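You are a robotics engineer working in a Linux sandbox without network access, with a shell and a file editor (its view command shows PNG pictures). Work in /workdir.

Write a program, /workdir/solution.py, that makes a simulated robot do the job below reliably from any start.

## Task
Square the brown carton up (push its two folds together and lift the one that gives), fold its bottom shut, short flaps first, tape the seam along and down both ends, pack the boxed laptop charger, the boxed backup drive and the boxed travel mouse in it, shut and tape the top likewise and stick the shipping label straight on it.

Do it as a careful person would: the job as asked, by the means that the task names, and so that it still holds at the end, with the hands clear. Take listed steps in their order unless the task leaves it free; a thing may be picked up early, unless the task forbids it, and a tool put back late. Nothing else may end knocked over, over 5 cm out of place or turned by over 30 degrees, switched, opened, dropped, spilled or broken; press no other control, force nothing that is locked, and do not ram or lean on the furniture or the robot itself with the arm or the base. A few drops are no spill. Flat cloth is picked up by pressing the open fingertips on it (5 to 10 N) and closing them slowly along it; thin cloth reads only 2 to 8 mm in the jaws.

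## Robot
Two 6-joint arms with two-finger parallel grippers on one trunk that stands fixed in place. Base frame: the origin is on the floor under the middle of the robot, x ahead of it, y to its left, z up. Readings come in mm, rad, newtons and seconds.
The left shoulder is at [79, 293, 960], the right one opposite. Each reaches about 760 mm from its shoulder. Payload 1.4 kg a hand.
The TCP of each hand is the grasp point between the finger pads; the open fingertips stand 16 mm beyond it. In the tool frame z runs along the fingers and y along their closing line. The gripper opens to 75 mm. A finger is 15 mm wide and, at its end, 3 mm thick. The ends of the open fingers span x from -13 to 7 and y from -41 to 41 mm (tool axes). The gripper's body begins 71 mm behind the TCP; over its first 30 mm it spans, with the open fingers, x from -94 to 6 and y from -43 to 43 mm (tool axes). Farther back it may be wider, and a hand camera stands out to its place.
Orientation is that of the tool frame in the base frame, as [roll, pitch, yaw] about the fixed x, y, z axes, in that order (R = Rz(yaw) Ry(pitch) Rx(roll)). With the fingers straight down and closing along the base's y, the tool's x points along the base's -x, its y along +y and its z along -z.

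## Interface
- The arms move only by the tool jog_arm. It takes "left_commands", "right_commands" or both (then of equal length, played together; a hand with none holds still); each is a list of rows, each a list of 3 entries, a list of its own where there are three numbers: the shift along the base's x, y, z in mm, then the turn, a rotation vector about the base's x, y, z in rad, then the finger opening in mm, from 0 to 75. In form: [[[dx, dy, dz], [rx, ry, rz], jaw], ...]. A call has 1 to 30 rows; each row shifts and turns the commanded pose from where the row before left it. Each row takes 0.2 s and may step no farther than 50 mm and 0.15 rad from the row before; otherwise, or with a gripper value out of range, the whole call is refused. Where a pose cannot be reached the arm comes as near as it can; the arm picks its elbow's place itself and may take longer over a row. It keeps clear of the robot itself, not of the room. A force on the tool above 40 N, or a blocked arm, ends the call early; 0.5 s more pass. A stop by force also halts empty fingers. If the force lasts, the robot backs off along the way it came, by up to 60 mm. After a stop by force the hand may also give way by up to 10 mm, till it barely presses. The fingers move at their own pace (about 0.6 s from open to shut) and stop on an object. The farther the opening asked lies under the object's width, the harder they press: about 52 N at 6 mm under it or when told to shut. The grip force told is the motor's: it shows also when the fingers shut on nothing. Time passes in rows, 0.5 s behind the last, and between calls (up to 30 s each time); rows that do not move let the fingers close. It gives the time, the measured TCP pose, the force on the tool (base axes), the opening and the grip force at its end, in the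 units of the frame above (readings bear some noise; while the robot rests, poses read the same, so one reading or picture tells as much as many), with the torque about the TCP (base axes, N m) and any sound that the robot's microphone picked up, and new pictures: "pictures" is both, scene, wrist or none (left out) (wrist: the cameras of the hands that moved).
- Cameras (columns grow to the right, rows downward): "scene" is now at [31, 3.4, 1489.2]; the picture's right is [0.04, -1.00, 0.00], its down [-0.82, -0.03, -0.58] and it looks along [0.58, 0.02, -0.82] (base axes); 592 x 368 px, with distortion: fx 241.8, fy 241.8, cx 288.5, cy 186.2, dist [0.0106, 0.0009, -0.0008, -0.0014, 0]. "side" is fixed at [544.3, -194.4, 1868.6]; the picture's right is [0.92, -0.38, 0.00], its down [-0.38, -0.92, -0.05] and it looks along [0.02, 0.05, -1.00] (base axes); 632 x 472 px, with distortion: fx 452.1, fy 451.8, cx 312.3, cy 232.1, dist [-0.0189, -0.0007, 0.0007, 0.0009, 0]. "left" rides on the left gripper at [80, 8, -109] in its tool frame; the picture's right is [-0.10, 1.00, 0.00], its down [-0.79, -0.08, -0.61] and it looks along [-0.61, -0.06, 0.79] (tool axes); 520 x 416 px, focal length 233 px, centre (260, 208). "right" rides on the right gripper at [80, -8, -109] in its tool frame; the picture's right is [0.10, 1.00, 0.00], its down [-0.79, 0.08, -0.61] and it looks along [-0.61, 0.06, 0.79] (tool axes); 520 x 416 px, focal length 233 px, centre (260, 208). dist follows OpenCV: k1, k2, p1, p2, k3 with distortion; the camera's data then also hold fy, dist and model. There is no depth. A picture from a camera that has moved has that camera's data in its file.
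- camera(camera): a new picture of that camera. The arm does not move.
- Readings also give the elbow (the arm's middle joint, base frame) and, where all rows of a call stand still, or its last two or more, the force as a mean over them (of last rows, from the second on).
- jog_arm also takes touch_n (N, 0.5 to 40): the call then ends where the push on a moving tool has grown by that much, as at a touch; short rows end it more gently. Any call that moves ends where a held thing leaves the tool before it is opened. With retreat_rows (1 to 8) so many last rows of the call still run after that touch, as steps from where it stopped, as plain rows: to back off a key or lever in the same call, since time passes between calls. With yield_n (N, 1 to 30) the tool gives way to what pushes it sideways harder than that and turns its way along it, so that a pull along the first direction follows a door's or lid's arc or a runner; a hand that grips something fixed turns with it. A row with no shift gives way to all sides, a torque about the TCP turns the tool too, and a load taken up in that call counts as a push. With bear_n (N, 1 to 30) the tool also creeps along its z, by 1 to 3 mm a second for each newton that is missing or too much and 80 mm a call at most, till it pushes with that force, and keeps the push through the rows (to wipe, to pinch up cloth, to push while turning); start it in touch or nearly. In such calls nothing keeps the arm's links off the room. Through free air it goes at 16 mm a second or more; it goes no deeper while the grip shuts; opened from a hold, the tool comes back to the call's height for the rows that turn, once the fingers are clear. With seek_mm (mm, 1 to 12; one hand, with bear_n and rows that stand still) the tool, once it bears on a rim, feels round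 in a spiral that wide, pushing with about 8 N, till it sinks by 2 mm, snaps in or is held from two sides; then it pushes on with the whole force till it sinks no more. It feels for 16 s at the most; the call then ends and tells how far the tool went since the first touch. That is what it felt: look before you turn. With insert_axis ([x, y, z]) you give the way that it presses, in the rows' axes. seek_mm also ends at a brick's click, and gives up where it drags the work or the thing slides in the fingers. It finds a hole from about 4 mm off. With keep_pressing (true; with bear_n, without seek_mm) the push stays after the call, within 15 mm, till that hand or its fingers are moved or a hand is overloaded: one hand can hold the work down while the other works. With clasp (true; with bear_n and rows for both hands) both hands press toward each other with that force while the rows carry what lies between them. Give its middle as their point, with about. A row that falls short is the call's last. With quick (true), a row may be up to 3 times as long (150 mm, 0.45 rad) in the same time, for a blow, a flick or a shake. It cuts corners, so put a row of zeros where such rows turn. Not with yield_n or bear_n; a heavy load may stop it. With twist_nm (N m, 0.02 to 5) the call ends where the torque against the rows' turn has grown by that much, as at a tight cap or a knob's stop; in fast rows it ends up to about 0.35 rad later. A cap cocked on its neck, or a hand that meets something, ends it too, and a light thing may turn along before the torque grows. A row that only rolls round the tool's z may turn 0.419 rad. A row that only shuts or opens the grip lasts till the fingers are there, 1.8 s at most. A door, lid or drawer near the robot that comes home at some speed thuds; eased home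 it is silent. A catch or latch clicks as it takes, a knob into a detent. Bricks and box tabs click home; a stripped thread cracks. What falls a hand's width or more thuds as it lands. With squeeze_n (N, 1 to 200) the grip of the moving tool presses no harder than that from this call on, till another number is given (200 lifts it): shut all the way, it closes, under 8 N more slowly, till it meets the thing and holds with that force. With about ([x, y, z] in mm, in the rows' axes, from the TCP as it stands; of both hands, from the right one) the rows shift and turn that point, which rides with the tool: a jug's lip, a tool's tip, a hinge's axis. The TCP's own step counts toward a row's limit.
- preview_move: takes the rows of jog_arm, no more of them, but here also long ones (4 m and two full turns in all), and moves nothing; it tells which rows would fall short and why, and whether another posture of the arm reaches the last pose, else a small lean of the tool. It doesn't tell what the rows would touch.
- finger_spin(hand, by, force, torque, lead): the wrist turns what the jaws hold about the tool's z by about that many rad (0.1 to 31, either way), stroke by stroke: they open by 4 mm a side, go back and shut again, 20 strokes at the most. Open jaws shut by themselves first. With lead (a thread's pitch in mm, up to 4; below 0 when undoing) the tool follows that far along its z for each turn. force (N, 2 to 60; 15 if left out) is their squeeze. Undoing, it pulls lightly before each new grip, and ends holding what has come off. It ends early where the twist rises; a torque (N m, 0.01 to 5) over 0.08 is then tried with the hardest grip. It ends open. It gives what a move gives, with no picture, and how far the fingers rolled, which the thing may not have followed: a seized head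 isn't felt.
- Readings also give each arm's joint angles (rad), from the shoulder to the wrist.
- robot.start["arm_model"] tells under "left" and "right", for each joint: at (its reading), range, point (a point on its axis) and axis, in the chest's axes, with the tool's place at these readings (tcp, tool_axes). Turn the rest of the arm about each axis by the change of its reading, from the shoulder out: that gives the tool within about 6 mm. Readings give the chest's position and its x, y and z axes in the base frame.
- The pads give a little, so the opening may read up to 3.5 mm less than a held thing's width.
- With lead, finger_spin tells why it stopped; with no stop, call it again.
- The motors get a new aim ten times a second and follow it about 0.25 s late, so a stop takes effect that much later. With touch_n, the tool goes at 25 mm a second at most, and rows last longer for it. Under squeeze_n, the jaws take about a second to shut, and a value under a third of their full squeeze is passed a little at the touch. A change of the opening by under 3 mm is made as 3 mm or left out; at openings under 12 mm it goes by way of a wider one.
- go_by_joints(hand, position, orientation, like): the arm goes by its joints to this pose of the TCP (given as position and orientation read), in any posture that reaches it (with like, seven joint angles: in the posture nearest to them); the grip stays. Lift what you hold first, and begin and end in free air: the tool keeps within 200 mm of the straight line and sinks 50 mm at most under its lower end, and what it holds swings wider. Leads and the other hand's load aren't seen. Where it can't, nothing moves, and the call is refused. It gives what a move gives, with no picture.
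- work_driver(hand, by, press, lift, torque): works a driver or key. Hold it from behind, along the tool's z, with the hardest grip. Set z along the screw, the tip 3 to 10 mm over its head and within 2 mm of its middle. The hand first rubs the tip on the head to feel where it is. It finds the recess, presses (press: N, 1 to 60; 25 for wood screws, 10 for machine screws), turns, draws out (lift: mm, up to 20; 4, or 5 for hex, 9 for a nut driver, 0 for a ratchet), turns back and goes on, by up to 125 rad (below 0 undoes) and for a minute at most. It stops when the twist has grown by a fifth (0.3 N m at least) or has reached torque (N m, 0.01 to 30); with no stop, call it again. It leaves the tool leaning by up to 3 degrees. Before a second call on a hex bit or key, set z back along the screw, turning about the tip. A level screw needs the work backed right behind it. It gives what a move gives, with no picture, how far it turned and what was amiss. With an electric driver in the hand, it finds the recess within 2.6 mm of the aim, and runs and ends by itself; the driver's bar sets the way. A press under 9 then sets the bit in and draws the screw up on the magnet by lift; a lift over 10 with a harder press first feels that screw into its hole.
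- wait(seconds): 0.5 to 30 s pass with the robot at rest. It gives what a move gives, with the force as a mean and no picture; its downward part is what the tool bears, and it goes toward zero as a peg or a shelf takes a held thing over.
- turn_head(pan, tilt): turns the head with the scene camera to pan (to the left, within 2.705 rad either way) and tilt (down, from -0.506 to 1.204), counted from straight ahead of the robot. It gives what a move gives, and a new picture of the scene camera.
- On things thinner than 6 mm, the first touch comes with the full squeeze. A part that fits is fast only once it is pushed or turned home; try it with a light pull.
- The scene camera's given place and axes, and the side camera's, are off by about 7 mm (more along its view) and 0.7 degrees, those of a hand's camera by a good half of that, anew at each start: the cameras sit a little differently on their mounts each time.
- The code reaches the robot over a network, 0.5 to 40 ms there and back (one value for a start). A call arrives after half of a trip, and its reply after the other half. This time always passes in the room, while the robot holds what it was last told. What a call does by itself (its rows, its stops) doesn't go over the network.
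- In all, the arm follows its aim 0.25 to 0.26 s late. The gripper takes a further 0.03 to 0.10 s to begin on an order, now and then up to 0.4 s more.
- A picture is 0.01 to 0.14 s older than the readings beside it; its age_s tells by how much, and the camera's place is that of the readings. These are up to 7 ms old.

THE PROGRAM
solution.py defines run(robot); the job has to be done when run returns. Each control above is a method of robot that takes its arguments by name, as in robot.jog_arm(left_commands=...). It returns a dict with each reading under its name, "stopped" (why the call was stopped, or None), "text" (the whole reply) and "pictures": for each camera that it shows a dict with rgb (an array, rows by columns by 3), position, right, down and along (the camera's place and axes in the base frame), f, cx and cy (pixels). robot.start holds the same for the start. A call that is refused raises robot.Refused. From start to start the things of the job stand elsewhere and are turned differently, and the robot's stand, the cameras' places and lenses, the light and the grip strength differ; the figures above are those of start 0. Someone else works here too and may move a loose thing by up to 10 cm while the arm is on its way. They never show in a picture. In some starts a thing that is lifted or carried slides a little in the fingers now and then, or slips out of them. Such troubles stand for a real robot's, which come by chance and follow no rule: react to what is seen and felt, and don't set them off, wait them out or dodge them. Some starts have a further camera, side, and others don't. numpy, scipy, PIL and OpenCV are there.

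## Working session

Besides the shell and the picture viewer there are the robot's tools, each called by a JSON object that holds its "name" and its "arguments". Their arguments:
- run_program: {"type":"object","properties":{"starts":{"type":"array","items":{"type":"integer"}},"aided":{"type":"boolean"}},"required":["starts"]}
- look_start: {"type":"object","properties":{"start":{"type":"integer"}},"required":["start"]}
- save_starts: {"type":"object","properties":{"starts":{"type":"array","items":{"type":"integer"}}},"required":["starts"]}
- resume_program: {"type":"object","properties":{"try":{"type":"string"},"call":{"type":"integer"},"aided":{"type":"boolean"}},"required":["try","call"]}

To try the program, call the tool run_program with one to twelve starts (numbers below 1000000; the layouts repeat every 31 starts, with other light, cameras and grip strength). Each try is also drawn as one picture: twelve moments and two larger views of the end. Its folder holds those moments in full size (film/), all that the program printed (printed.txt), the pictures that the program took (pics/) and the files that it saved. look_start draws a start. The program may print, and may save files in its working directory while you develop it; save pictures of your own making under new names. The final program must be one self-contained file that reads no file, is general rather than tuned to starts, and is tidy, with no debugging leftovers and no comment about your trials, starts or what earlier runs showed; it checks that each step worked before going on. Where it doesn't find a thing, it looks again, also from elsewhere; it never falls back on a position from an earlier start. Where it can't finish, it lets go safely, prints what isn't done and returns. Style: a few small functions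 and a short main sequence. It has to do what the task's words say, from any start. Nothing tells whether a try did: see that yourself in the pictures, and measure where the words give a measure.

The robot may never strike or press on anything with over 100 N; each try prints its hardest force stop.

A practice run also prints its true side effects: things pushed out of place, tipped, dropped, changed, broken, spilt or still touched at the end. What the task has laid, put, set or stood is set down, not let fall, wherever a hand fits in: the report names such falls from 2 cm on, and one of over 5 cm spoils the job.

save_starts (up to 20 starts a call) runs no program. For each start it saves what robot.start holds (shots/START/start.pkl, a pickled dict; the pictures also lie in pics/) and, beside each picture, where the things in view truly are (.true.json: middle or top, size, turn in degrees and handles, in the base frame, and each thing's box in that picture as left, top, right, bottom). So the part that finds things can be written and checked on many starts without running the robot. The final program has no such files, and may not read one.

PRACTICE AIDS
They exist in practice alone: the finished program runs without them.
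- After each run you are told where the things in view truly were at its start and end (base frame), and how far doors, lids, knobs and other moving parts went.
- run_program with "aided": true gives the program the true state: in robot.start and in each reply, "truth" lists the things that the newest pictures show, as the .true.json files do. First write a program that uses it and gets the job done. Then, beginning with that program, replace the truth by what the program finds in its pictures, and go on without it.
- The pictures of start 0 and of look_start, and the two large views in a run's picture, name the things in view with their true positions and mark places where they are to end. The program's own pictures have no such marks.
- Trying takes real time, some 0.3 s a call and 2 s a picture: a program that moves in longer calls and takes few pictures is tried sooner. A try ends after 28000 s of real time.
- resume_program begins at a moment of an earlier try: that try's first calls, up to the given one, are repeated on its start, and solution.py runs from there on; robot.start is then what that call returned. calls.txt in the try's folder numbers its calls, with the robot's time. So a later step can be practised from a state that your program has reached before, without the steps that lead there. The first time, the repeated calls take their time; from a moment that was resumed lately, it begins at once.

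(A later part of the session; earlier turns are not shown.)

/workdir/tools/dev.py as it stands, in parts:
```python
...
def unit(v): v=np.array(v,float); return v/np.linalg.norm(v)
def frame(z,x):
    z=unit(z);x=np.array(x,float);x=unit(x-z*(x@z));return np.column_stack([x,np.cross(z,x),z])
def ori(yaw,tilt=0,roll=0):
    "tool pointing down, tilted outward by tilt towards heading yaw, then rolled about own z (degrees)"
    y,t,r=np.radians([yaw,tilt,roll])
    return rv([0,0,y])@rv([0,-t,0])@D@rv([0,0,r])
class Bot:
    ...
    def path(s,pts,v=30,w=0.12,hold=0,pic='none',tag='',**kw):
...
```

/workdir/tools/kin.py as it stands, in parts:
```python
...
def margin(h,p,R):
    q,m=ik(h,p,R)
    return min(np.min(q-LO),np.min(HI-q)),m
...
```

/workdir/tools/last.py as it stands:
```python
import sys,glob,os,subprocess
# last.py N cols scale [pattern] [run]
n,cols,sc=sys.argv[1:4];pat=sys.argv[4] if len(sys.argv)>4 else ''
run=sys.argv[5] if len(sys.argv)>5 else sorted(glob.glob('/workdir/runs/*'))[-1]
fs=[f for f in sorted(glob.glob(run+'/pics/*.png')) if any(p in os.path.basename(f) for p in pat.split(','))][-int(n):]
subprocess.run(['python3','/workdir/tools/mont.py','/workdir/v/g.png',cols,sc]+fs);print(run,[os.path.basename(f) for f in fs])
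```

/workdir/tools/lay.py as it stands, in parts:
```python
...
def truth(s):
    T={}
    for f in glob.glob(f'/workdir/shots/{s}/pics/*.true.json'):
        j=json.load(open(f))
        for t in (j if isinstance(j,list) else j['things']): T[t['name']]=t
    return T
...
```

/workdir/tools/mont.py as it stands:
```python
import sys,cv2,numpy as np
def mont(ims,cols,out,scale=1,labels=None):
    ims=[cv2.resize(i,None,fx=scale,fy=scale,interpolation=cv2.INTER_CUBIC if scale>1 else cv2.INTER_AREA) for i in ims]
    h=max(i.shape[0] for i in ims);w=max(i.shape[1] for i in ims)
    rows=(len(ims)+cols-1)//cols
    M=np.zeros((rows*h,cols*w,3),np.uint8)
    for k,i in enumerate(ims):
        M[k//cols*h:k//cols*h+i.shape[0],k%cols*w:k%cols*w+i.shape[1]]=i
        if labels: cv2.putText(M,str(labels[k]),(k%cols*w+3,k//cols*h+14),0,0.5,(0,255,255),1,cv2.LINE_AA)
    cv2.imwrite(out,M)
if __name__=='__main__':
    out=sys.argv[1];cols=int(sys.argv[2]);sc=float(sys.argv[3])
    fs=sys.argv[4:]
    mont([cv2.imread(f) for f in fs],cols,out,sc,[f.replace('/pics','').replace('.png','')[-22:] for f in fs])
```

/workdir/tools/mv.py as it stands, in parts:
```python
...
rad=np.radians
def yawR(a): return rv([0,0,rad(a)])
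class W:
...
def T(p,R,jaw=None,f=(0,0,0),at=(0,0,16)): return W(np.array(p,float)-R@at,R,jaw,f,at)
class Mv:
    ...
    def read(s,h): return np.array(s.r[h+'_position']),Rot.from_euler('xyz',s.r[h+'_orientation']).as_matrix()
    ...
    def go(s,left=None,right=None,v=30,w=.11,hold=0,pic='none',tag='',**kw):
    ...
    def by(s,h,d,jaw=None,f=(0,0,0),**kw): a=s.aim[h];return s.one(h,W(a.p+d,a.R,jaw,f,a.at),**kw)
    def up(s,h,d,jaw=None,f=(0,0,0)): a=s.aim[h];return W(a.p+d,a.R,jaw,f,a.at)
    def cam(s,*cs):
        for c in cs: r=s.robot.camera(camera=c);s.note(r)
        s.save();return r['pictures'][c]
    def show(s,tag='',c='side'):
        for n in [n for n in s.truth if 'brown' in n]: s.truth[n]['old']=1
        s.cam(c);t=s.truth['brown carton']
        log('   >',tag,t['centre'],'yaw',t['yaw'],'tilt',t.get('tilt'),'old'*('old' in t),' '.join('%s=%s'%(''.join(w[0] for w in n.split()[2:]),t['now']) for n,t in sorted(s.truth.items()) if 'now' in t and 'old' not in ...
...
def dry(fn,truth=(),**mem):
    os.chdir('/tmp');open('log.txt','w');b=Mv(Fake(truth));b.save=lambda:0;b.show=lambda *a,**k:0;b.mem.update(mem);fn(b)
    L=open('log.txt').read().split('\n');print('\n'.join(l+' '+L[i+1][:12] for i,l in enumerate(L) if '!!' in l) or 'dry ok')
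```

```bash
cd /workdir; tools/lg 100 110 | grep -v " r \["
```

```text
 > [449, -163, 742] yaw -90 tilt 0 lw=82.7 
closed
 53.4 l [445 -18 886] e [-4 1 -2] [0 1 -2] F [2 -1 0] g0 
 54.8 l [445 -37 829] e [-4 2 1] [0 0 -1] F [0 0 2] g0 
 55.9 l [450 -56 833] e [1 1 5] [-1 -1 -1] F [-1 1 0] g0 
 57 l [449 -59 835] e [0 -2 7] [-1 -1 -1] F [-1 7 1] g0 
 59 l [448 -67 861] e [-1 -9 12] [-3 -2 -2] F [0 2 0] g0 
 > [452, -127, 757] yaw -93 tilt 8 lw=60.2 
[457, -48, 814]
 60.9 l [448 -68 881] e [-1 -10 13] [-3 -2 -2] F [0 1 0] g0 
 > [452, -127, 763] yaw -93 tilt 12 lw=59.5 
[457, -46, 815]
 62.9 l [447 -70 848] e [-2 -12 20] [-4 -2 -3] F [0 0 2] g0 
 63.8 l [452 -58 839] e [3 -3 11] [-2 -1 -1] F [1 0 2] g0 
 65.2 l [453 -20 831] e [4 -1 2] [0 -1 0] F [1 -1 -1] g0 
 66.1 l [455 -21 894] e [6 -2 5] [-1 -2 0] F [0 0 1] g0 
 > [458, -99, 742] yaw -93 tilt 0 lw=54.1 
open+x
 68.6 l [449 -18 889] e [0 2 0] [1 -1 0] F [0 0 0] g50 
 69.9 l [445 -38 829] e [-4 1 0] [0 0 -1] F [0 0 1] g50 
 71.2 l [449 -55 831] e [0 3 3] [0 -1 0] F [0 6 2] g50 
 72.3 l [448 -59 835] e [-1 -2 7] [-1 -1 -1] F [0 6 1] g50 
 74.2 l [446 -61 856] e [-3 -4 7] [-1 -2 -2] F [1 1 -1] g50 
 > [459, -128, 761] yaw -90 tilt 11 lw=57.1 
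[458, -51, 814]
 76.2 l [444 -64 879] e [-5 -7 11] [-2 -3 -2] F [1 0 -1] g50 
 > [458, -128, 766] yaw -90 tilt 13 lw=58.1 
[458, -48, 815]
 78.2 l [444 -65 850] e [-5 -7 21] [-3 -3 -3] F [-2 2 5] g50 
 79.1 l [449 -57 842] e [0 -2 13] [-2 -2 -1] F [-1 0 1] g50 
 80.4 l [452 -18 830] e [3 1 1] [0 -1 1] F [0 -2 0] g50 
 81.4 l [453 -20 896] e [4 0 8] [-1 -2 0] F [1 0 -1] g50 
 > [462, -102, 742] yaw -89 tilt 0 lw=53.7 
open-x
 85.9 l [449 -15 913] e [0 -2 4] [-1 1 -1] F [1 1 -1] g50 
 88.7 l [449 -18 887] e [0 2 -2] [1 2 1] F [-2 0 0] g50 
 90.1 l [447 -38 829] e [-2 2 0] [1 0 0] F [-1 1 2] g50 
 91.3 l [457 -51 835] e [8 6 7] [1 -2 2] F [-1 5 3] g50 
 92.4 l [454 -60 844] e [5 -2 16] [0 -3 0] F [0 5 4] g50 
 94.3 l [442 -66 861] e [-7 -9 12] [-1 -2 -3] F [1 0 -1] g50 
 > [483, -40, 742] yaw -93 tilt 0 lw=34.4 
[486, 4, 788]
 96.3 l [442 -68 882] e [-7 -10 13] [-1 -2 -3] F [1 0 -1] g50 
 > [483, -40, 742] yaw -93 tilt 0 lw=44.8 
[486, 13, 798]
 98.3 l [438 -69 843] e [-11 -11 15] [-1 -2 -4] F [-1 0 1] g50 
 99.2 l [445 -60 839] e [-4 -5 11] [0 -1 -2] F [0 -1 3] g50 
 100.5 l [450 -19 829] e [1 0 0] [1 1 1] F [1 -1 0] g50 
 101.5 l [454 -19 898] e [5 1 9] [0 -2 1] F [0 0 -2] g50 
 > [490, -21, 742] yaw -106 tilt 0 lw=40.5 
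```

```bash
cd /workdir
cat > tools/s3.py <<'E'
from mv import *
import itertools
def mg(h,w):
    a,r=margin(h,w.p,w.R);return min(np.degrees(a),r/2)
def hands(c,psi,a,el,gam,lift=10,dz=0,depth=105):
    "c centre xy, psi heading of tube axis (bottom->top), a tip angle"
    Q=yawR(psi);M=Q@rv(Y*rad(a));m=np.r_[c,740+78.5*np.cos(rad(a))+121.5*np.sin(rad(a))+lift];out=[]
    for k in(1,-1):
        R=M@yawR(-k*gam)@ori(0,90-el)
        out.append(W(m+M@np.array([-depth,k*106.5,dz]),R))
    return out
if __name__=='__main__':
  for psi in(-30,-15,0,15):
    for c in((450,-120),(450,-180),(500,-120),(500,-180),(550,-150)):
        r=[]
        for el in(10,20,30,40):
            for gam in(0,20): 
                L,R=hands(c,psi,0,el,gam,0);r.append('%d/%d'%(mg('left',L),mg('right',R)))
        print('start',psi,c,*r)
  for psi in(-15,0,15):
    for c in((400,-120),(400,-180),(450,-120),(450,-180)):
        r=[]
        for el in(0,10,20,30):
            for gam in(0,20): 
                L,R=hands(c,psi,90,el,gam,5);r.append('%d/%d'%(mg('left',L),mg('right',R)))
        print('end',psi,c,*r)
E
cd tools; python3 s3.py
```

```text
start -30 (450, -120) 0/8 0/1 22/18 23/8 37/28 38/13 46/32 46/18
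start -30 (450, -180) 8/9 7/-40 29/14 28/-4 48/16 47/1 57/19 56/8
start -30 (500, -120) 7/9 9/-4 28/20 30/13 47/30 49/19 56/38 58/25
start -30 (500, -180) 14/14 14/-27 34/17 34/4 54/21 54/9 67/26 67/16
start -30 (550, -150) 17/18 19/-8 37/26 39/17 56/35 59/22 71/40 68/30
start -15 (450, -120) 4/-7 -4/-53 29/5 19/-8 38/10 32/0 46/16 41/9
start -15 (450, -180) 16/-47 5/-83 39/-4 27/-35 51/0 44/-5 57/8 53/3
start -15 (500, -120) 9/-7 3/-31 31/12 24/2 46/18 42/10 54/24 50/18
start -15 (500, -180) 18/-27 11/-44 40/4 31/-6 56/10 52/5 61/17 62/14
start -15 (550, -150) 18/-7 13/-20 39/18 33/8 59/23 53/18 67/31 67/26
start 0 (450, -120) 22/-48 4/-56 29/-6 29/-13 37/2 37/1 46/11 44/9
start 0 (450, -180) 19/-65 15/-50 26/-19 39/-5 35/0 51/1 44/7 58/10
start 0 (500, -120) 24/-26 7/-29 34/5 30/3 42/13 44/12 50/21 52/20
start 0 (500, -180) 25/-33 17/-25 31/0 39/7 39/10 57/12 47/18 62/20
start 0 (550, -150) 31/-14 16/-12 37/12 37/14 44/22 58/23 51/31 67/32
start 15 (450, -120) 8/-40 22/-21 18/-3 29/7 28/7 37/12 38/15 46/20
start 15 (450, -180) 8/-34 20/-3 18/2 27/12 28/8 36/17 37/16 45/24
start 15 (500, -120) 10/-19 25/-7 20/8 35/18 30/18 42/24 40/26 50/31
start 15 (500, -180) 9/-16 26/3 19/12 32/22 29/19 39/28 33/27 48/35
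start 15 (550, -150) 13/-5 30/6 22/18 38/31 31/30 45/37 38/38 52/45
end -15 (400, -120) -24/11 -9/21 -38/0 -25/9 -52/-10 -41/-2 -63/-21 -54/-14
end -15 (400, -180) -42/11 -23/17 -56/0 -40/5 -69/-10 -55/-6 -80/-22 -70/-18
end -15 (450, -120) -42/5 -29/17 -57/-8 -46/3 -71/-28 -61/-12 -83/-38 -75/-36
end -15 (450, -180) -59/6 -42/13 -74/-7 -59/-1 -87/-26 -75/-17 -99/-39 -90/-38
end 0 (400, -120) -16/8 12/12 -23/-5 -12/-1 -34/-20 -19/-16 -43/-40 -28/-38
end 0 (400, -180) -28/8 -2/8 -40/-4 -15/-5 -50/-18 -29/-19 -60/-40 -42/-42
end 0 (450, -120) -28/0 -6/4 -41/-25 -21/-16 -53/-32 -36/-31 -64/-38 -50/-38
end 0 (450, -180) -45/1 -20/0 -57/-21 -35/-22 -69/-32 -49/-33 -79/-38 -63/-40
end 15 (400, -120) -12/3 25/0 -21/-13 15/-17 -25/-33 2/-35 -30/-39 -20/-41
end 15 (400, -180) -17/5 16/-2 -24/-9 7/-19 -31/-33 -9/-36 -37/-39 -15/-42
end 15 (450, -120) -16/-12 14/-19 -25/-24 0/-26 -34/-31 -13/-33 -42/-40 -22/-42
end 15 (450, -180) -33/-7 0/-22 -41/-24 -11/-28 -49/-31 -22/-34 -56/-37 -34/-40
```

```bash
cd /workdir; cat > solution.py <<'E'
import sys; sys.path.insert(0,'/workdir/tools')
from mv import *
def tipup(b):
    b.show();t=b.truth['brown carton back wall'];e=-yawR(b.truth['brown carton']['yaw'])[:,0];f=np.cross(e,Z);H=np.array(t['centre'])-45.5*f
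    def hand(H,f,el,jaw=None,d=0):
        z=f*np.cos(rad(el))-Z*np.sin(rad(el));return W(H-42*z+d,frame(z,-np.cross(Z,f)),jaw)
    b.go(W([330,150,960],ori(-20,20)),hand(H,f,45,75,-40*f+70*Z))
    b.go(right=[hand(H,f,32,75,-75*f-12*Z),hand(H,f,32,75,-12*Z),hand(H,f,32)],v=15,hold=1);b.show()
    b.by('right',0,0,hold=3);b.show()
    c=np.array([460,-190,740.]);f2=yawR(20)[:,0];P=c-78*f2
    b.go(right=hand(H+50*Z+10*f,f,55),v=12);b.show()
    def arc(a,up=0): return P+(229+up)*(Z*np.cos(rad(a))+f2*np.sin(rad(a)))
    b.go(right=hand(arc(8,15),f2,72),v=12,hold=2);b.show()
    for a in(12,22,32,40): b.go(right=hand(arc(a,-1),f2,72),v=8);b.show(a)
    b.by('right',0,40,hold=2);b.show()
    b.go(right=b.up('right',70*Z-45*f2),v=15);b.show();b.go(right=W([330,-400,1000],ori(0,20)))
    b.show();b.cam('scene')
def run(robot):
    b=Mv(robot);b.off={'left':rad([1.15,-.8,1.06,-2.58,1.63,3.36]),'right':rad([-.27,.64,-.06,-2.22,-1.39,-.12])}
    tipup(b)
if __name__=='__main__':
    tr=[dict(name='brown carton',centre=[450,-163,742],yaw=-90),dict(name='brown carton back wall',centre=[449,-182,894])]
    dry(tipup,tr)
E
python3 solution.py | cut -c1-100
```

```text
dry ok
```

{"name": "resume_program", "arguments": {"try": "019_start1", "call": 54, "aided": true}}

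```text
start 1: the program ran to its end; ended at 78 s after 25 calls; force stops 0; side effects: none; picture: runs/024_start1/film.png
truly, at the start (base frame, mm): brown carton middle [450.0, -115.0, 742.0], turned -90.0 degrees; boxed laptop charger middle [350.0, 186.0, 757.0], turned 62.0 degrees; brown carton inside top [410.0, -115.0, 818.0], turned -90.0 degrees; boxed backup drive middle [489.0, 132.0, 752.0], turned -122.0 degrees; boxed travel mouse middle [402.0, 323.0, 758.0], turned 32.0 degrees; shipping label middle [614.0, 120.0, 815.0], turned -90.0 degrees; brown carton left bottom flap middle [370.0, -85.0, 748.0], turned to 0.0 degrees (shut 90.0, open 0.0); brown carton front bottom flap middle [366.0, -115.0, 742.0], turned to 0.0 degrees (shut 90.0, open 0.0); brown carton left wall middle [450.0, -85.0, 748.0], turned to 2.0 degrees (shut 90.0, open 0.0); brown carton back bottom flap middle [366.0, -265.0, 751.0], turned to 0.0 degrees (shut 90.0, open 0.0); brown carton back wall middle [450.0, -265.0, 751.0], turned to 178.0 degrees (shut 90.0, open 0.0); brown carton left top flap middle [530.0, -85.0, 748.0], turned to 0.0 degrees (shut 90.0, open 0.0); brown carton front top flap middle [534.0, -115.0, 742.0], turned to 0.0 degrees (shut 90.0, open 0.0); brown carton back top flap middle [534.0, -265.0, 751.0], turned to 0.0 degrees (shut 90.0, open 0.0); label feeder middle [640.0, 120.0, 777.0], turned -90.0 degrees
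truly, at the end (base frame, mm): brown carton middle [343.0, -190.0, 861.0], turned -72.0 degrees; boxed laptop charger middle [350.0, 186.0, 757.0], turned 62.0 degrees; brown carton inside top [416.0, -166.0, 901.0], turned -72.0 degrees; boxed backup drive middle [489.0, 132.0, 752.0], turned -122.0 degrees; boxed travel mouse middle [402.0, 323.0, 758.0], turned 32.0 degrees; shipping label middle [614.0, 120.0, 815.0], turned -90.0 degrees; brown carton right bottom flap middle [453.0, -282.0, 941.0], turned to -1.4 degrees (shut 90.0, open 0.0); brown carton front bottom flap middle [343.0, -190.0, 945.0], turned to 0.2 degrees (shut 90.0, open 0.0); brown carton right wall middle [453.0, -281.0, 861.0], turned to 78.6 degrees (shut 90.0, open 0.0); brown carton left bottom flap middle [386.0, -79.0, 941.0], turned to 0.0 degrees (shut 90.0, open 0.0); brown carton left wall middle [386.0, -79.0, 861.0], turned to 78.6 degrees (shut 90.0, open 0.0); brown carton right top flap middle [453.0, -281.0, 782.0], turned to 0.5 degrees (shut 90.0, open 0.0); brown carton back bottom flap middle [493.0, -171.0, 945.0], turned to 3.5 degrees (shut 90.0, open 0.0); red tape gun middle [396.0, -585.0, 769.0], turned 34.0 degrees; brown carton left top flap middle [386.0, -79.0, 782.0], turned to 0.4 degrees (shut 90.0, open 0.0); brown carton front top flap middle [344.0, -190.0, 778.0], turned to 0.6 degrees (shut 90.0, open 0.0)
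truly, parts that move: brown carton left bottom flap turns from 90 (shut) to 0 (open) degrees: 0 at the start, 0 to 0 on the way, 0 at the end; brown carton front bottom flap turns from 90 (shut) to 0 (open) degrees: 0 at the start, 0 to 0.2 on the way, 0.2 at the end; brown carton left wall turns from 90 (shut) to 0 (open) degrees: 2 at the start, 2 to 82.7 on the way, 78.6 at the end; brown carton back bottom flap turns from 90 (shut) to 0 (open) degrees: 0 at the start, -23.8 to 21.1 on the way, 3.5 at the end; brown carton back wall turns from 90 (shut) to 0 (open) degrees: 178 at the start, 97.3 to 178 on the way, 101.4 at the end; brown carton left top flap turns from 90 (shut) to 0 (open) degrees: 0 at the start, 0 to 1.2 on the way, 0.4 at the end; brown carton front top flap turns from 90 (shut) to 0 (open) degrees: 0 at the start, 0 to 3.9 on the way, 0.6 at the end; brown carton back top flap turns from 90 (shut) to 0 (open) degrees: 0 at the start, -0.2 to 9.1 on the way, -0.2 at the end
```

```bash
cd /workdir; tools/lg 100 150; python3 tools/last.py 10 4 0.5 '*' >/dev/null
```

```text
 > [449, -163, 742] yaw -90 tilt 0 lw=82.7 
 55.8 l [335 145 948] e [0 -3 3] [-1 0 0] F [2 -1 1] g74 
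 55.8 r [340 -184 978] e [-6 -2 -4] [0 1 0] F [1 1 1] g74 
 59.1 r [380 -184 906] e [-1 -2 -2] [0 -1 -1] F [0 0 -2] g74 
 > [449, -163, 742] yaw -90 tilt 0 lw=82.5 
 61.1 r [383 -185 914] e [2 -3 6] [0 -2 -1] F [0 0 1] g3 
 > [455, -156, 745] yaw -93 tilt 4 bbf=-23.8 ftf=3.9 lw=76.6 
 62.9 r [409 -182 975] e [11 0 10] [1 -4 -1] F [0 -1 0] g2 
 > [403, -137, 794] yaw -93 tilt 29 bbf=-19.9 lw=72.2 
 64.8 r [410 -211 1006] e [-1 -3 -1] [0 -1 -1] F [-1 0 -1] g2 
 > [304, -201, 848] yaw -72 tilt 59 bbf=-10.5 lw=73 
 66 r [428 -203 992] e [4 1 4] [1 -2 0] F [1 1 4] g2 
 > 12 [310, -201, 850] yaw -72 tilt 67 lw=75.6 
 67.6 r [461 -189 978] e [1 1 1] [1 -1 -1] F [-1 -1 3] g2 
 > 22 [328, -195, 858] yaw -72 tilt 77 bbf=7.5 lw=76.9 
 69.1 r [491 -178 959] e [-2 0 1] [1 -1 -1] F [-1 -1 2] g2 
 > 32 [348, -189, 862] yaw -72 tilt 86 bbf=15.7 lw=78.3 
 70.5 r [516 -167 947] e [-1 2 8] [1 -1 0] F [-3 -2 9] g2 
 > 40 [370, -183, 862] yaw -72 tilt 90 bbf=21.1 btf=9.1 lw=78.9 
 71.9 r [516 -169 941] e [-1 0 1] [1 0 0] F [-1 -1 2] g40 
 > [343, -190, 861] yaw -72 tilt 90 bbf=3.5 lw=78.6 
 73.6 r [476 -184 1005] e [2 1 -4] [0 0 0] F [0 0 0] g40 
 > [343, -190, 861] yaw -72 tilt 90 bbf=3.5 lw=78.6 
 77.8 r [336 -406 983] e [0 -6 -2] [-1 0 1] F [2 -2 1] g40 
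 > [343, -190, 861] yaw -72 tilt 90 bbf=3.5 lw=78.6 Traceback (most recent call last):
  File "/workdir/tools/mont.py", line 14, in <module>
    mont([cv2.imread(f) for f in fs],cols,out,sc,[f.replace('/pics','').replace('.png','')[-22:] for f in fs])
    ~~~~^^^^^^^^^^^^^^^^^^^^^^^^^^^^^^^^^^^^^^^^^^^^^^^^^^^^^^^^^^^^^^^^^^^^^^^^^^^^^^^^^^^^^^^^^^^^^^^^^^^^^^
  File "/workdir/tools/mont.py", line 4, in mont
    h=max(i.shape[0] for i in ims);w=max(i.shape[1] for i in ims)
ValueError: max() iterable argument is empty
```

```bash
cd /workdir
cp solution.py tools/exp_tip.py; tail -4 runs/024_start1/calls.txt; cat > solution.py <<'E'
import sys; sys.path.insert(0,'/workdir/tools')
from mv import *
def box(b):
    b.show();t=b.truth;L=np.array(t['brown carton left wall']['centre']);R=np.array(t['brown carton right wall']['centre'])
    e=unit((L-R)*[1,1,0]);return (L+R)/2*[1,1,0],e,np.cross(e,Z)
def shorts(b):
    c,e,f=box(b)
    def hands(th,r=45,up=0):
        th=rad(th);o=[]
        for k in(1,-1):
            d=-k*e*np.sin(th)+Z*np.cos(th);n=k*e*np.cos(th)+Z*np.sin(th)
            o.append(T(c+k*105*e+(903+up)*Z+r*d+5*n,frame(-k*e*.5-Z*.87,k*e),0,at=(-9,0,16)))
        return o
    b.go(*hands(-25,up=75));b.go(*hands(-25),v=20)
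    def sweep(*ths,**k):
        L,R=zip(*[hands(t) for t in ths]);b.go(list(L),list(R),v=10,**k);b.show(ths[-1])
    sweep(0,30,60);sweep(90);sweep(60,20);sweep(60,90,hold=25);sweep(90,hold=25);sweep(60,20);sweep(60,90,110);sweep(130);sweep(145);sweep(110,70,30);sweep(30,hold=25)
    b.go(*hands(30,up=100));b.show();b.cam('scene')
def run(robot):
    b=Mv(robot);shorts(b)
if __name__=='__main__':
    tr=[dict(name='brown carton left wall',centre=[386,-79,861]),dict(name='brown carton right wall',centre=[453,-281,861])]
    dry(shorts,tr)
E
python3 solution.py | cut -c1-100
```

```text
76 73.7 s camera
77 77.8 s jog_arm
78 77.8 s camera
79 77.9 s camera
  !! margin -38 right [ 465. -317. 1026.] [-0.14, 0.95, 0.24, 2.21, 1.11, -2.09] -3  1.0 l [ 379
  !! margin -27 right [ 465. -317. 1007.] [-0.14, 0.81, 0.58, 2.0, 1.11, -2.09] 7  2.0 l [379 
  !! margin -8 right [ 462. -308.  954.] [-0.12, 0.68, 1.02, 1.68, 1.1, -2.07] 39  3.0 l [ 398
  !! margin 4 right [ 445. -257.  932.] [0.0, 0.56, 1.3, 1.46, 1.08, -1.94] 71  4.0 l [ 401
  !! margin -5 right [ 454. -284.  956.] [-0.07, 0.62, 1.11, 1.62, 1.09, -2.01] 48  5.0 l [390 
  !! margin -3 right [ 452. -278.  952.] [-0.05, 0.6, 1.15, 1.59, 1.09, -1.99] 53  7.0 l [ 401
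  !! margin -5 right [ 454. -284.  956.] [-0.07, 0.62, 1.11, 1.62, 1.09, -2.01] 48  9.0 l [390 
  !! margin -3 right [ 452. -278.  952.] [-0.05, 0.6, 1.15, 1.59, 1.09, -1.99] 53  10.0 l [ 40
  !! margin -3 right [ 452. -277.  954.] [-0.05, 0.6, 1.15, 1.59, 1.09, -1.99] 52  13.0 l [392
  !! margin -3 right [ 452. -277.  954.] [-0.05, 0.6, 1.15, 1.59, 1.09, -1.99] 52  14.0 l [392
  !! margin -40 right [ 452. -277. 1054.] [-0.05, 0.88, 0.24, 2.23, 1.09, -1.99] -5  15.0 l [ 38
```

```bash
cd /workdir; python3 - <<'E'
s=open('solution.py').read()
s=s.replace("frame(-k*e*.5-Z*.87,k*e),0,at=(-9,0,16)))","frame(-k*e*.5-Z*.8+f*.3*(k<0),k*e-f*.5*(k<0)),0,at=(-9,0,16)))").replace("c+k*105*e+","c+15*f+k*105*e+")
s=s.replace("b.go(*hands(-25,up=75));b.go(*hands(-25),v=20)","b.go(*hands(-80,r=70,up=50));b.go(*hands(-25),v=20)").replace("b.go(*hands(30,up=100))","b.go(*hands(-20));b.go(*hands(-80,r=90,up=60))")
open('solution.py','w').write(s)
E
python3 solution.py | cut -c1-100
```

```text
  !! margin 2 right [ 486. -358.  968.] [-0.28, 0.64, 1.05, 1.5, 0.94, -1.74] 42  1.0 l [379 
  !! margin -6 right [ 492. -376.  981.] [-0.32, 0.73, 0.84, 1.64, 0.94, -1.79] 23  16.0 l [373
```

```bash
cd /workdir; sed -i 's/r=90,up=60/r=70,up=45/; s/r=70,up=50/r=70,up=42/' solution.py; python3 solution.py | cut -c1-100
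```

```text
  !! margin 4 right [ 486. -358.  960.] [-0.28, 0.64, 1.09, 1.46, 0.94, -1.74] 46  1.0 l [379 
  !! margin 4 right [ 486. -358.  963.] [-0.28, 0.64, 1.07, 1.47, 0.94, -1.74] 44  16.0 l [379
```

{"name": "resume_program", "arguments": {"try": "024_start1", "call": 77, "aided": true}}

```text
start 1: the program ran to its end; ended at 113 s after 29 calls; force stops 7, the hardest at 50 N; side effects: none; picture: runs/025_start1/film.png
truly, at the start (base frame, mm): brown carton middle [450.0, -115.0, 742.0], turned -90.0 degrees; boxed laptop charger middle [350.0, 186.0, 757.0], turned 62.0 degrees; brown carton inside top [410.0, -115.0, 818.0], turned -90.0 degrees; boxed backup drive middle [489.0, 132.0, 752.0], turned -122.0 degrees; boxed travel mouse middle [402.0, 323.0, 758.0], turned 32.0 degrees; shipping label middle [614.0, 120.0, 815.0], turned -90.0 degrees; brown carton left bottom flap middle [370.0, -85.0, 748.0], turned to 0.0 degrees (shut 90.0, open 0.0); brown carton front bottom flap middle [366.0, -115.0, 742.0], turned to 0.0 degrees (shut 90.0, open 0.0); brown carton left wall middle [450.0, -85.0, 748.0], turned to 2.0 degrees (shut 90.0, open 0.0); brown carton back bottom flap middle [366.0, -265.0, 751.0], turned to 0.0 degrees (shut 90.0, open 0.0); brown carton back wall middle [450.0, -265.0, 751.0], turned to 178.0 degrees (shut 90.0, open 0.0); brown carton left top flap middle [530.0, -85.0, 748.0], turned to 0.0 degrees (shut 90.0, open 0.0); brown carton front top flap middle [534.0, -115.0, 742.0], turned to 0.0 degrees (shut 90.0, open 0.0); brown carton back top flap middle [534.0, -265.0, 751.0], turned to 0.0 degrees (shut 90.0, open 0.0); label feeder middle [640.0, 120.0, 777.0], turned -90.0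 degrees
truly, at the end (base frame, mm): brown carton middle [369.0, -194.0, 861.0], turned -61.0 degrees; boxed laptop charger middle [350.0, 186.0, 757.0], turned 62.0 degrees; brown carton inside top [436.0, -157.0, 901.0], turned -61.0 degrees; boxed backup drive middle [489.0, 132.0, 752.0], turned -122.0 degrees; boxed travel mouse middle [402.0, 323.0, 758.0], turned 32.0 degrees; shipping label middle [614.0, 120.0, 815.0], turned -90.0 degrees; brown carton right bottom flap middle [495.0, -269.0, 941.0], turned to 1.2 degrees (shut 90.0, open 0.0); brown carton left bottom flap middle [393.0, -90.0, 940.0], turned to 10.9 degrees (shut 90.0, open 0.0); brown carton left wall middle [391.0, -83.0, 861.0], turned to 74.0 degrees (shut 90.0, open 0.0); brown carton right wall middle [495.0, -270.0, 861.0], turned to 74.0 degrees (shut 90.0, open 0.0); brown carton left top flap middle [391.0, -83.0, 781.0], turned to 0.4 degrees (shut 90.0, open 0.0); brown carton front bottom flap middle [368.0, -195.0, 945.0], turned to -1.2 degrees (shut 90.0, open 0.0); brown carton right top flap middle [495.0, -271.0, 781.0], turned to -1.4 degrees (shut 90.0, open 0.0); brown carton back bottom flap middle [517.0, -159.0, 945.0], turned to 2.1 degrees (shut 90.0, open 0.0); brown carton back wall middle [518.0, -158.0, 861.0], turned to 106.0 degrees (shut 90.0, open 0.0); brown carton front top flap middle [366.0, -196.0, 778.0], turned to -4.2 degrees (shut 90.0, open 0.0)
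truly, parts that move: brown carton left bottom flap turns from 90 (shut) to 0 (open) degrees: 0 at the start, 0 to 25.1 on the way, 10.9 at the end; brown carton front bottom flap turns from 90 (shut) to 0 (open) degrees: 0 at the start, -6.5 to 0.2 on the way, -1.2 at the end; brown carton left wall turns from 90 (shut) to 0 (open) degrees: 2 at the start, 2 to 82.7 on the way, 74 at the end; brown carton back bottom flap turns from 90 (shut) to 0 (open) degrees: 0 at the start, -23.8 to 21.1 on the way, 2.1 at the end; brown carton back wall turns from 90 (shut) to 0 (open) degrees: 178 at the start, 97.3 to 178 on the way, 106 at the end; brown carton left top flap turns from 90 (shut) to 0 (open) degrees: 0 at the start, -0.6 to 1.2 on the way, 0.4 at the end; brown carton front top flap turns from 90 (shut) to 0 (open) degrees: 0 at the start, -15 to 3.9 on the way, -4.2 at the end; brown carton back top flap turns from 90 (shut) to 0 (open) degrees: 0 at the start, -0.2 to 18.9 on the way, 18.7 at the end
```

```bash
cd /workdir; tools/lg 100 150
```

```text
 > [343, -190, 861] yaw -72 tilt 90 bbf=3.5 lw=78.6 
 !! margin 2 right [486. -358. 960.] [-0.28, 0.62, 1.09, 1.5, 0.97, -1.74] 46
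 81.3 l [377 -6 954] e [-2 3 2] [1 1 0] F [-1 0 0] g0 
 81.3 r [489 -345 951] e [0 -3 -1] [-1 0 -1] F [-2 1 -1] g0 
 82.4 l [391 -52 945] e [-3 1 3] [0 1 -2] F [-2 1 0] g0 
 82.4 r [470 -300 938] e [-5 -3 -4] [-1 1 1] F [1 -1 1] g0 
 84.6 l [419 -73 943] e [7 37 13] [7 -1 2] F [-1 20 24] g0 
 84.6 r [486 -269 938] e [31 -28 8] [-6 -8 -1] F [1 -18 18] g0 
 > 60 [363, -181, 859] yaw -72 tilt 90 bbf=3.5 btf=15.9 lbf=3 lw=78.4 rbf=1.9 
 85.8 l [431 -69 948] e [17 49 40] [7 -5 4] F [-2 7 10] g0 stopped in row 3 (left hand): the force on the tool passed its limit at 50 ['stopped in
 85.8 r [501 -272 941] e [48 -40 33] [-7 -13 -2] F [-2 -4 7] g0 stopped in row 3 (left hand): the force on the tool passed its limit at 50 ['s
 > 90 [370, -183, 860] yaw -71 tilt 91 bbf=3.4 btf=18.5 lbf=2.9 lw=78.5 rbf=1.9 
 87.8 l [432 -69 948] e [28 17 1] [7 -6 4] F [-2 7 11] g0 stopped in row 8 (left hand): the force on the tool passed its limit at 40 ['stopped in
 87.8 r [501 -272 939] e [38 -7 -8] [-7 -11 -1] F [0 -5 8] g0 stopped in row 8 (left hand): the force on the tool passed its limit at 40 ['stop
 > 20 [370, -182, 860] yaw -71 tilt 91 bbf=3.3 btf=18.9 lbf=2.9 lw=78.5 rbf=1.9 
 89.9 l [432 -69 948] e [17 50 40] [8 -6 4] F [-1 5 10] g0 stopped in row 8 (left hand): the force on the tool passed its limit at 49 ['stopped in
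 89.9 r [502 -272 939] e [49 -40 31] [-8 -12 -2] F [-3 -3 4] g0 stopped in row 8 (left hand): the force on the tool passed its limit at 49 ['s
 > 90 [370, -183, 860] yaw -71 tilt 91 bbf=3.3 btf=18.9 lbf=2.9 lw=78.6 rbf=1.9 
 91.6 l [433 -68 947] e [18 50 39] [8 -6 4] F [-1 4 8] g0 stopped in row 6 (left hand): the force on the tool passed its limit at 49 ['stopped in
 91.6 r [503 -272 939] e [51 -40 31] [-8 -13 -2] F [-2 -3 4] g0 stopped in row 6 (left hand): the force on the tool passed its limit at 49 ['s
 > 90 [371, -184, 861] yaw -71 tilt 91 bbf=3.2 btf=18.7 lbf=2.9 lw=78.6 rbf=1.9 
 94.2 l [405 -81 941] e [1 5 -6] [2 0 0] F [-1 3 2] g0 
 94.2 r [469 -272 940] e [6 -8 -7] [-2 -1 0] F [-1 -3 1] g0 
 > 20 [347, -182, 861] yaw -71 tilt 90 bbf=3.1 ftf=-2.2 lbf=10.7 lw=77 rbf=1.8 
 96.9 l [405 -67 899] e [-10 51 7] [11 2 2] F [-2 6 8] g0 stopped in row 9 (left hand): the force on the tool passed its limit at 42 ['stopped
 96.9 r [513 -262 922] e [60 -28 30] [-5 -15 -2] F [-1 -6 7] g0 stopped in row 9 (left hand): the force on the tool passed its limit at 42 ['s
 > 110 [367, -170, 860] yaw -64 tilt 91 bbf=2.7 fbf=-6.5 ftf=-11.5 lbf=25.1 lw=70.8 rbf=1.6 rtf=-3.4 
 99 l [406 -66 897] e [-7 45 19] [9 1 2] F [-3 6 11] g0 stopped in row 8 (left hand): the force on the tool passed its limit at 44 ['stopped in ro
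 99 r [518 -261 915] e [63 -22 37] [-3 -16 -2] F [-1 -4 9] g0 stopped in row 8 (left hand): the force on the tool passed its limit at 44 ['s
 > 130 [370, -169, 859] yaw -63 tilt 91 bbf=2.5 fbf=-6.4 ftf=-14 lbf=23.9 lw=70 rbf=1.6 rtf=-4.1 
 100.9 l [406 -66 897] e [-5 38 28] [8 0 2] F [-3 5 12] g0 stopped in row 7 (left hand): the force on the tool passed its limit at 47 ['stopped in r
 100.9 r [522 -261 911] e [64 -14 42] [-1 -16 -2] F [0 -6 7] g0 stopped in row 7 (left hand): the force on the tool passed its limit at 47 ['
 > 145 [371, -169, 859] yaw -62 tilt 91 bbf=2.4 fbf=-6.1 ftf=-15 lbf=22.4 lw=69.3 rbf=1.6 rtf=-4.3 
 104.8 l [392 -68 920] e [-15 25 -24] [7 4 1] F [0 2 -1] g0 
 104.8 r [464 -268 934] e [3 -10 -10] [-4 -1 0] F [-1 -4 0] g0 
 > 30 [344, -172, 883] yaw -70 tilt 91 bbf=2.1 fbf=-5.2 ftf=-5.2 lbf=24.9 lw=73.4 rbf=1.9 
 110.5 l [391 -68 921] e [-15 24 -24] [7 4 0] F [0 3 -1] g0 
 110.5 r [464 -268 935] e [2 -10 -9] [-3 0 0] F [0 -5 1] g0 
 > 30 [343, -172, 883] yaw -70 tilt 92 bbf=2 fbf=-5.1 ftf=-5.2 lbf=24.8 lw=73.4 rbf=1.9 
 111.6 l [390 -52 930] e [-4 4 -13] [2 1 1] F [2 -1 1] g0 
 111.6 r [470 -295 934] e [-3 -1 -9] [-1 1 0] F [-2 0 0] g0 
 !! margin 1 right [486. -358. 963.] [-0.28, 0.63, 1.08, 1.51, 0.97, -1.74] 44
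 112.5 l [376 -9 943] e [-3 0 -12] [2 1 1] F [1 -2 0] g0 
 112.5 r [487 -341 947] e [-1 0 -9] [-1 1 -1] F [-2 0 0] g0 
 > [369, -194, 861] yaw -61 tilt 90 bbf=2.1 ftf=-4.2 lbf=10.9 lw=74 
```

```bash
cd /workdir
cat > tools/geo.py <<'E'
from mv import *
def hand_spheres(jaw):
    S=[]
    for t in np.linspace(.15,1,6):
        for x in np.linspace(-13-81*t+4,3,2+int(4*t)):
            for k in(1,-1): S.append([x,k*(jaw/2+2+3*t),16-87*t,3+2*t])
    for x in(-84,-64,-44,-24,-4):
        for y in(-33,0,33):
            for z in(-81,-93): S.append([x,y,z,10])
    S+=[[-44,0,z,34] for z in(-115,-140,-166)]+[[x,0,-118+(x>40)*5,7] for x in(0,15,30,45,60)]+[[83,0,-109,21]]
    return np.array(S,float)
HS={j:hand_spheres(j) for j in(0,20,40,55,75)}
def spheres(h,w,arm=True):
    S=HS[min(HS,key=lambda j:abs(j-(w.jaw or 0)))];P=np.c_[S[:,:3]@w.R.T+w.p,S[:,3]]
    if arm:
        q,_=ik(h,w.p,w.R);J,_,_=fk(h,q)
        P=np.vstack([P]+[np.r_[J[2]+(J[3]-J[2])*t,36] for t in np.linspace(0,1,7)]+[np.r_[J[3]+(J[4]-J[3])*t,42] for t in(.5,1)])
    return P
def slab(c,R,half): return np.array(c,float),R,np.array(half,float)
def carton(c,psi,top,flaps,tube=True):
    "c xy, psi heading of e, top = z of long hinge; flaps = angles (left,right,near,far); returns dict of slabs"
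    e=yawR(psi)[:,0];f=np.cross(e,Z);c=np.r_[c[:2],0];B={}
    for n,o,d,w,z,a in(('left',e,105,75,top-4,flaps[0]),('right',-e,105,75,top-4,flaps[1]),('near',-f,75,105,top,flaps[2]),('far',f,75,105,top,flaps[3])):
        t=np.cross(Z,o);B[n+' wall']=slab(c+o*(d+1.75)+Z*(z+740)/2,np.c_[o,t,Z],(1.75,w,(z-740)/2))
        a=rad(a);u=Z*np.cos(a)-o*np.sin(a);m=o*np.cos(a)+Z*np.sin(a)
        B[n]=slab(c+o*d+Z*z+38*u+1.75*m,np.c_[m,t,u],(1.75,w-2,38))
    return B
def dist(P,s):
    c,R,h=s;q=np.abs((P[:,:3]-c)@R)-h;return (np.linalg.norm(np.maximum(q,0),axis=1)+np.minimum(q.max(1),0)-P[:,3]).min()
def clear(h,w,B,skip=()):
    P=spheres(h,w);return min([dist(P,s) for n,s in B.items() if n not in skip]+[(P[:,2]-P[:,3]).min()-740+12])
def between(P,Q): return (np.linalg.norm(P[:,None,:3]-Q[None,:,:3],axis=2)-P[:,3,None]-Q[None,:,3]).min()
def mg(h,w):
    a,r=margin(h,w.p,w.R);return min(np.degrees(a),r/2)
def best(h,poses,n=4,heads=range(-120,150,15),els=range(25,91,10),rolls=range(-180,180,30),cap=20):
    "poses(R) -> list of (W, slabs, skip)"
    res=[]
    for hd in heads:
        for el in els:
            for ro in rolls:
                L=poses(ori(hd,90-el,ro));m=min(mg(h,w) for w,_,_ in L)
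                if m>4: res.append((round(min(m*1.5,cap*1.5,*[clear(h,w,B,s) for w,B,s in L])),round(m),hd,el,ro))
    return sorted(res)[::-1][:n]
E
cat > tools/s4.py <<'E'
from geo import *
c=np.array([450,-180,0.]);psi=105;e=yawR(psi)[:,0];f=np.cross(e,Z)
def push(name,top,ths,fl,r=45,side=1,off=0):
    o,d,z={'left':(e,105,top-4),'right':(-e,105,top-4),'near':(-f,75,top),'far':(f,75,top)}[name];i=['left','right','near','far'].index(name)
    def poses(R):
        L=[]
        for th in ths:
            a=rad(th);F=list(fl);F[i]=th
            L.append((T(c+o*d+Z*z+r*(Z*np.cos(a)-o*np.sin(a))+side*7*(o*np.cos(a)+Z*np.sin(a))+off*np.cross(Z,o),R,0),carton(c,psi,top,F),(name,)))
        return L
    return poses
if __name__=='__main__':
  for top in(907,835):
    print(top)
    print('open near L',best('left',push('near',top,(20,-45),(0,0,0,0),55,-1),6))
    print('open far R',best('right',push('far',top,(20,-45),(0,0,0,0),55,-1),6))
    print('short L',best('left',push('left',top,(-25,10,90,135),(0,0,-25,-25)),6))
    print('short R',best('right',push('right',top,(-25,10,90,135),(0,0,-25,-25)),6))
    print('near L',best('left',push('near',top,(-45,10,90),(90,90,0,0)),6))
    print('far R',best('right',push('far',top,(-45,10,90),(90,90,0,0)),6))
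E
cd tools; time python3 s4.py
```

```text
907
open near L [(30, 47, -30, 25, 30), (30, 40, -45, 35, 0), (30, 39, -15, 25, -30), (30, 36, -30, 35, 90), (30, 35, -15, 25, 0), (30, 32, -30, 35, 0)]
open far R [(30, 48, 30, 55, -60), (30, 46, 0, 55, 60), (30, 45, 15, 55, 60), (30, 44, 15, 55, -60), (30, 38, 30, 55, 60), (30, 36, 0, 55, -60)]
short L [(15, 12, -90, 65, 60), (13, 20, -30, 55, 0), (13, 18, -30, 55, 30), (10, 24, -45, 55, 30), (9, 26, -45, 55, -30), (9, 22, -45, 55, 0)]
short R [(30, 30, 0, 75, -90), (30, 26, -30, 75, -120), (30, 22, -45, 75, -150), (30, 20, -45, 75, -120), (29, 28, 15, 75, -60), (29, 22, -60, 65, -150)]
near L [(23, 32, -30, 45, -60), (22, 30, -15, 35, -30), (22, 23, -60, 55, 90), (22, 15, -15, 45, -60), (21, 36, -45, 45, -60), (21, 23, -30, 45, -30)]
far R [(23, 31, 60, 55, -30), (23, 29, -30, 55, 30), (23, 16, 60, 65, -60), (23, 15, 60, 65, -30), (22, 29, 45, 65, -60), (22, 29, 30, 65, -60)]
835
open near L [(30, 52, -45, 35, 0), (30, 50, -30, 25, 30), (30, 45, -30, 35, 90), (30, 44, -30, 35, 0), (30, 41, -45, 45, 90), (30, 40, -15, 35, -30)]
open far R [(30, 60, 15, 55, 60), (30, 59, 15, 55, -60), (30, 53, 30, 55, 60), (30, 51, 0, 55, -60), (30, 49, 30, 55, -60), (30, 46, 0, 55, 60)]
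short L [(17, 14, -45, 65, 30), (16, 15, -45, 65, -30), (16, 12, -45, 65, 0), (15, 16, -60, 65, 30), (15, 16, -60, 65, -60), (15, 14, -90, 65, 60)]
short R [(30, 36, -30, 75, -120), (30, 35, -45, 75, -120), (30, 34, 0, 75, -90), (30, 31, -60, 75, -150), (30, 29, 0, 85, -90), (30, 28, -30, 85, -120)]
near L [(24, 26, -30, 55, -60), (24, 21, 0, 35, -30), (23, 32, -30, 45, -60), (23, 26, -15, 45, -30), (23, 25, -45, 55, -60), (23, 16, -30, 55, -30)]
far R [(25, 29, 60, 65, -30), (25, 28, -30, 65, 30), (25, 23, 75, 65, -30), (25, 22, -45, 65, 30), (23, 45, 60, 55, -30), (23, 41, -30, 55, 30)]
real	0m24.392s
user	0m24.287s
sys	0m0.093s
```

```bash
cd /workdir/tools; python3 - <<'E'
s=open('geo.py').read()
s=s.replace("[dist(P,s) for n,s in B.items() if n not in skip]","[(dist(P,s)+3)*5 if n in skip else dist(P,s) for n,s in B.items()]")
open('geo.py','w').write(s)
E
sed -i 's/for top in(907,835)/for top in(907,)/' s4.py; python3 s4.py
```

```text
907
open near L [(16, 18, -90, 35, -30), (11, 25, -90, 45, 60), (10, 11, -105, 45, 60), (10, 8, -105, 25, -60), (10, 6, -90, 55, 60), (8, 39, -45, 35, 90)]
open far R [(30, 33, 45, 55, -60), (30, 29, -15, 55, 60), (29, 35, 15, 55, -90), (29, 31, 15, 55, 90), (29, 19, 30, 55, -90), (27, 32, 15, 65, -90)]
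short L [(7, 23, -75, 55, -90), (6, 4, -60, 65, 30), (4, 56, -45, 45, -60), (4, 18, -30, 55, 30), (2, 24, -45, 55, 30), (2, 8, -15, 55, 30)]
short R [(12, 8, 75, 65, -30), (6, 25, 60, 65, -30), (4, 23, 60, 55, -30), (4, 12, -75, 55, 0), (4, 10, 75, 45, 60), (3, 31, -45, 45, 30)]
near L [(18, 35, -30, 35, 0), (17, 19, -15, 35, 0), (14, 48, -30, 25, 60), (13, 63, -45, 25, 0), (13, 28, -15, 25, 90), (10, 9, 0, 35, -30)]
far R [(4, 37, 15, 55, 0), (0, 46, 60, 45, -30), (0, 41, -30, 45, 30), (0, 36, 30, 55, 30), (0, 36, 30, 55, 0), (0, 35, 15, 55, -90)]
```

```bash
cd /workdir; cat > solution.py <<'E'
import sys; sys.path.insert(0,'/workdir/tools')
from mv import *
def box(b):
    b.show();t=b.truth;L=np.array(t['brown carton left wall']['centre']);R=np.array(t['brown carton right wall']['centre'])
    e=unit((L-R)*[1,1,0]);return (L+R)/2*[1,1,0],e,np.cross(e,Z),np.degrees(np.arctan2(e[1],e[0]))
def on(c,o,d,z,th,r,side,R):
    a=rad(th);return T(c+o*d+Z*z+r*(Z*np.cos(a)-o*np.sin(a))+side*(o*np.cos(a)+Z*np.sin(a)),R,0)
def flaps(b,top=907):
    c,e,f,psi=box(b)
    def sweep(fn,*ths,**k):
        L,R=zip(*[fn(t) for t in ths]);b.go(list(L),list(R),v=12,**k);b.show(ths[-1])
    RL=ori(psi-180,50);RR=ori(psi-90,38)
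    def opening(th,r=55): return on(c,-f,75,top,th,r,-5,RL),on(c,f,75,top,th,r,-9,RR)
    b.go(*opening(18,105));b.go(*opening(22,58),v=15);sweep(opening,0,-25,-50);sweep(opening,-20,10);b.go(*opening(10,105))
    RL=ori(psi-180,38,-30);RR=ori(psi-75,25,-50)
    def short(th,r=45): return on(c,e,105,top-4,th,r,9,RL),on(c,-e,105,top-4,th,r,9,RR)
    b.go(*short(-20,110));b.go(*short(-50,85));b.go(*short(-30),v=20)
    sweep(short,0,20);sweep(short,45,70);sweep(short,90);sweep(short,110);sweep(short,125);sweep(short,140);sweep(short,110,70,40)
    b.go(*short(0,90));b.show();b.cam('scene')
def run(robot):
    b=Mv(robot);flaps(b)
if __name__=='__main__':
    tr=[dict(name='brown carton left wall',centre=[386,-79,861]),dict(name='brown carton right wall',centre=[453,-281,861])]
    dry(flaps,tr)
E
python3 solution.py | cut -c1-100
```

```text
dry ok
```

{"name": "resume_program", "arguments": {"try": "024_start1", "call": 77, "aided": true}}

```text
start 1: the program ran to its end; ended at 99 s after 28 calls; force stops 0; side effects: none; picture: runs/026_start1/film.png
truly, at the start (base frame, mm): brown carton middle [450.0, -115.0, 742.0], turned -90.0 degrees; boxed laptop charger middle [350.0, 186.0, 757.0], turned 62.0 degrees; brown carton inside top [410.0, -115.0, 818.0], turned -90.0 degrees; boxed backup drive middle [489.0, 132.0, 752.0], turned -122.0 degrees; boxed travel mouse middle [402.0, 323.0, 758.0], turned 32.0 degrees; shipping label middle [614.0, 120.0, 815.0], turned -90.0 degrees; brown carton left bottom flap middle [370.0, -85.0, 748.0], turned to 0.0 degrees (shut 90.0, open 0.0); brown carton front bottom flap middle [366.0, -115.0, 742.0], turned to 0.0 degrees (shut 90.0, open 0.0); brown carton left wall middle [450.0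, -85.0, 748.0], turned to 2.0 degrees (shut 90.0, open 0.0); brown carton back bottom flap middle [366.0, -265.0, 751.0], turned to 0.0 degrees (shut 90.0, open 0.0); brown carton back wall middle [450.0, -265.0, 751.0], turned to 178.0 degrees (shut 90.0, open 0.0); brown carton left top flap middle [530.0, -85.0, 748.0], turned to 0.0 degrees (shut 90.0, open 0.0); brown carton front top flap middle [534.0, -115.0, 742.0], turned to 0.0 degrees (shut 90.0, open 0.0); brown carton back top flap middle [534.0, -265.0, 751.0], turned to 0.0 degrees (shut 90.0, open 0.0); label feeder middle [640.0, 120.0, 777.0], turned -90.0 degrees
truly, at the end (base frame, mm): brown carton middle [300.0, -133.0, 861.0], turned -31.0 degrees; boxed laptop charger middle [350.0, 186.0, 757.0], turned 62.0 degrees; brown carton inside top [340.0, -67.0, 901.0], turned -31.0 degrees; boxed backup drive middle [489.0, 132.0, 752.0], turned -122.0 degrees; boxed travel mouse middle [402.0, 323.0, 758.0], turned 32.0 degrees; shipping label middle [614.0, 120.0, 815.0], turned -90.0 degrees; brown carton back bottom flap middle [444.0, -83.0, 945.0], turned to 1.8 degrees (shut 90.0, open 0.0); brown carton left bottom flap middle [282.0, -53.0, 941.0], turned to 1.3 degrees (shut 90.0, open 0.0); brown carton front bottom flap middle [300.0, -134.0, 945.0], turned to -1.3 degrees (shut 90.0, open 0.0); brown carton right bottom flap middle [463.0, -163.0, 941.0], turned to 0.9 degrees (shut 90.0, open 0.0); brown carton back wall middle [444.0, -82.0, 861.0], turned to 130.5 degrees (shut 90.0, open 0.0); brown carton left wall middle [282.0, -52.0, 861.0], turned to 49.5 degrees (shut 90.0, open 0.0); brown carton right wall middle [463.0, -163.0, 861.0], turned to 49.5 degrees (shut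 90.0, open 0.0); brown carton back top flap middle [444.0, -82.0, 778.0], turned to -0.1 degrees (shut 90.0, open 0.0); brown carton left top flap middle [282.0, -52.0, 782.0], turned to 0.4 degrees (shut 90.0, open 0.0); brown carton front top flap middle [300.0, -133.0, 778.0], turned to -0.4 degrees (shut 90.0, open 0.0)
truly, parts that move: brown carton left bottom flap turns from 90 (shut) to 0 (open) degrees: 0 at the start, 0 to 2.2 on the way, 1.3 at the end; brown carton front bottom flap turns from 90 (shut) to 0 (open) degrees: 0 at the start, -2.3 to 0.2 on the way, -1.3 at the end; brown carton left wall turns from 90 (shut) to 0 (open) degrees: 2 at the start, 2 to 78.6 on the way, 49.5 at the end; brown carton back bottom flap turns from 90 (shut) to 0 (open) degrees: 0 at the start, -2.2 to 3.5 on the way, 1.8 at the end; brown carton back wall turns from 90 (shut) to 0 (open) degrees: 178 at the start, 101.4 to 178 on the way, 130.5 at the end; brown carton left top flap turns from 90 (shut) to 0 (open) degrees: 0 at the start, 0 to 0.4 on the way, 0.4 at the end; brown carton front top flap turns from 90 (shut) to 0 (open) degrees: 0 at the start, -3.2 to 0.6 on the way, -0.4 at the end; brown carton back top flap turns from 90 (shut) to 0 (open) degrees: 0 at the start, -0.8 to 0 on the way, -0.1 at the end
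```

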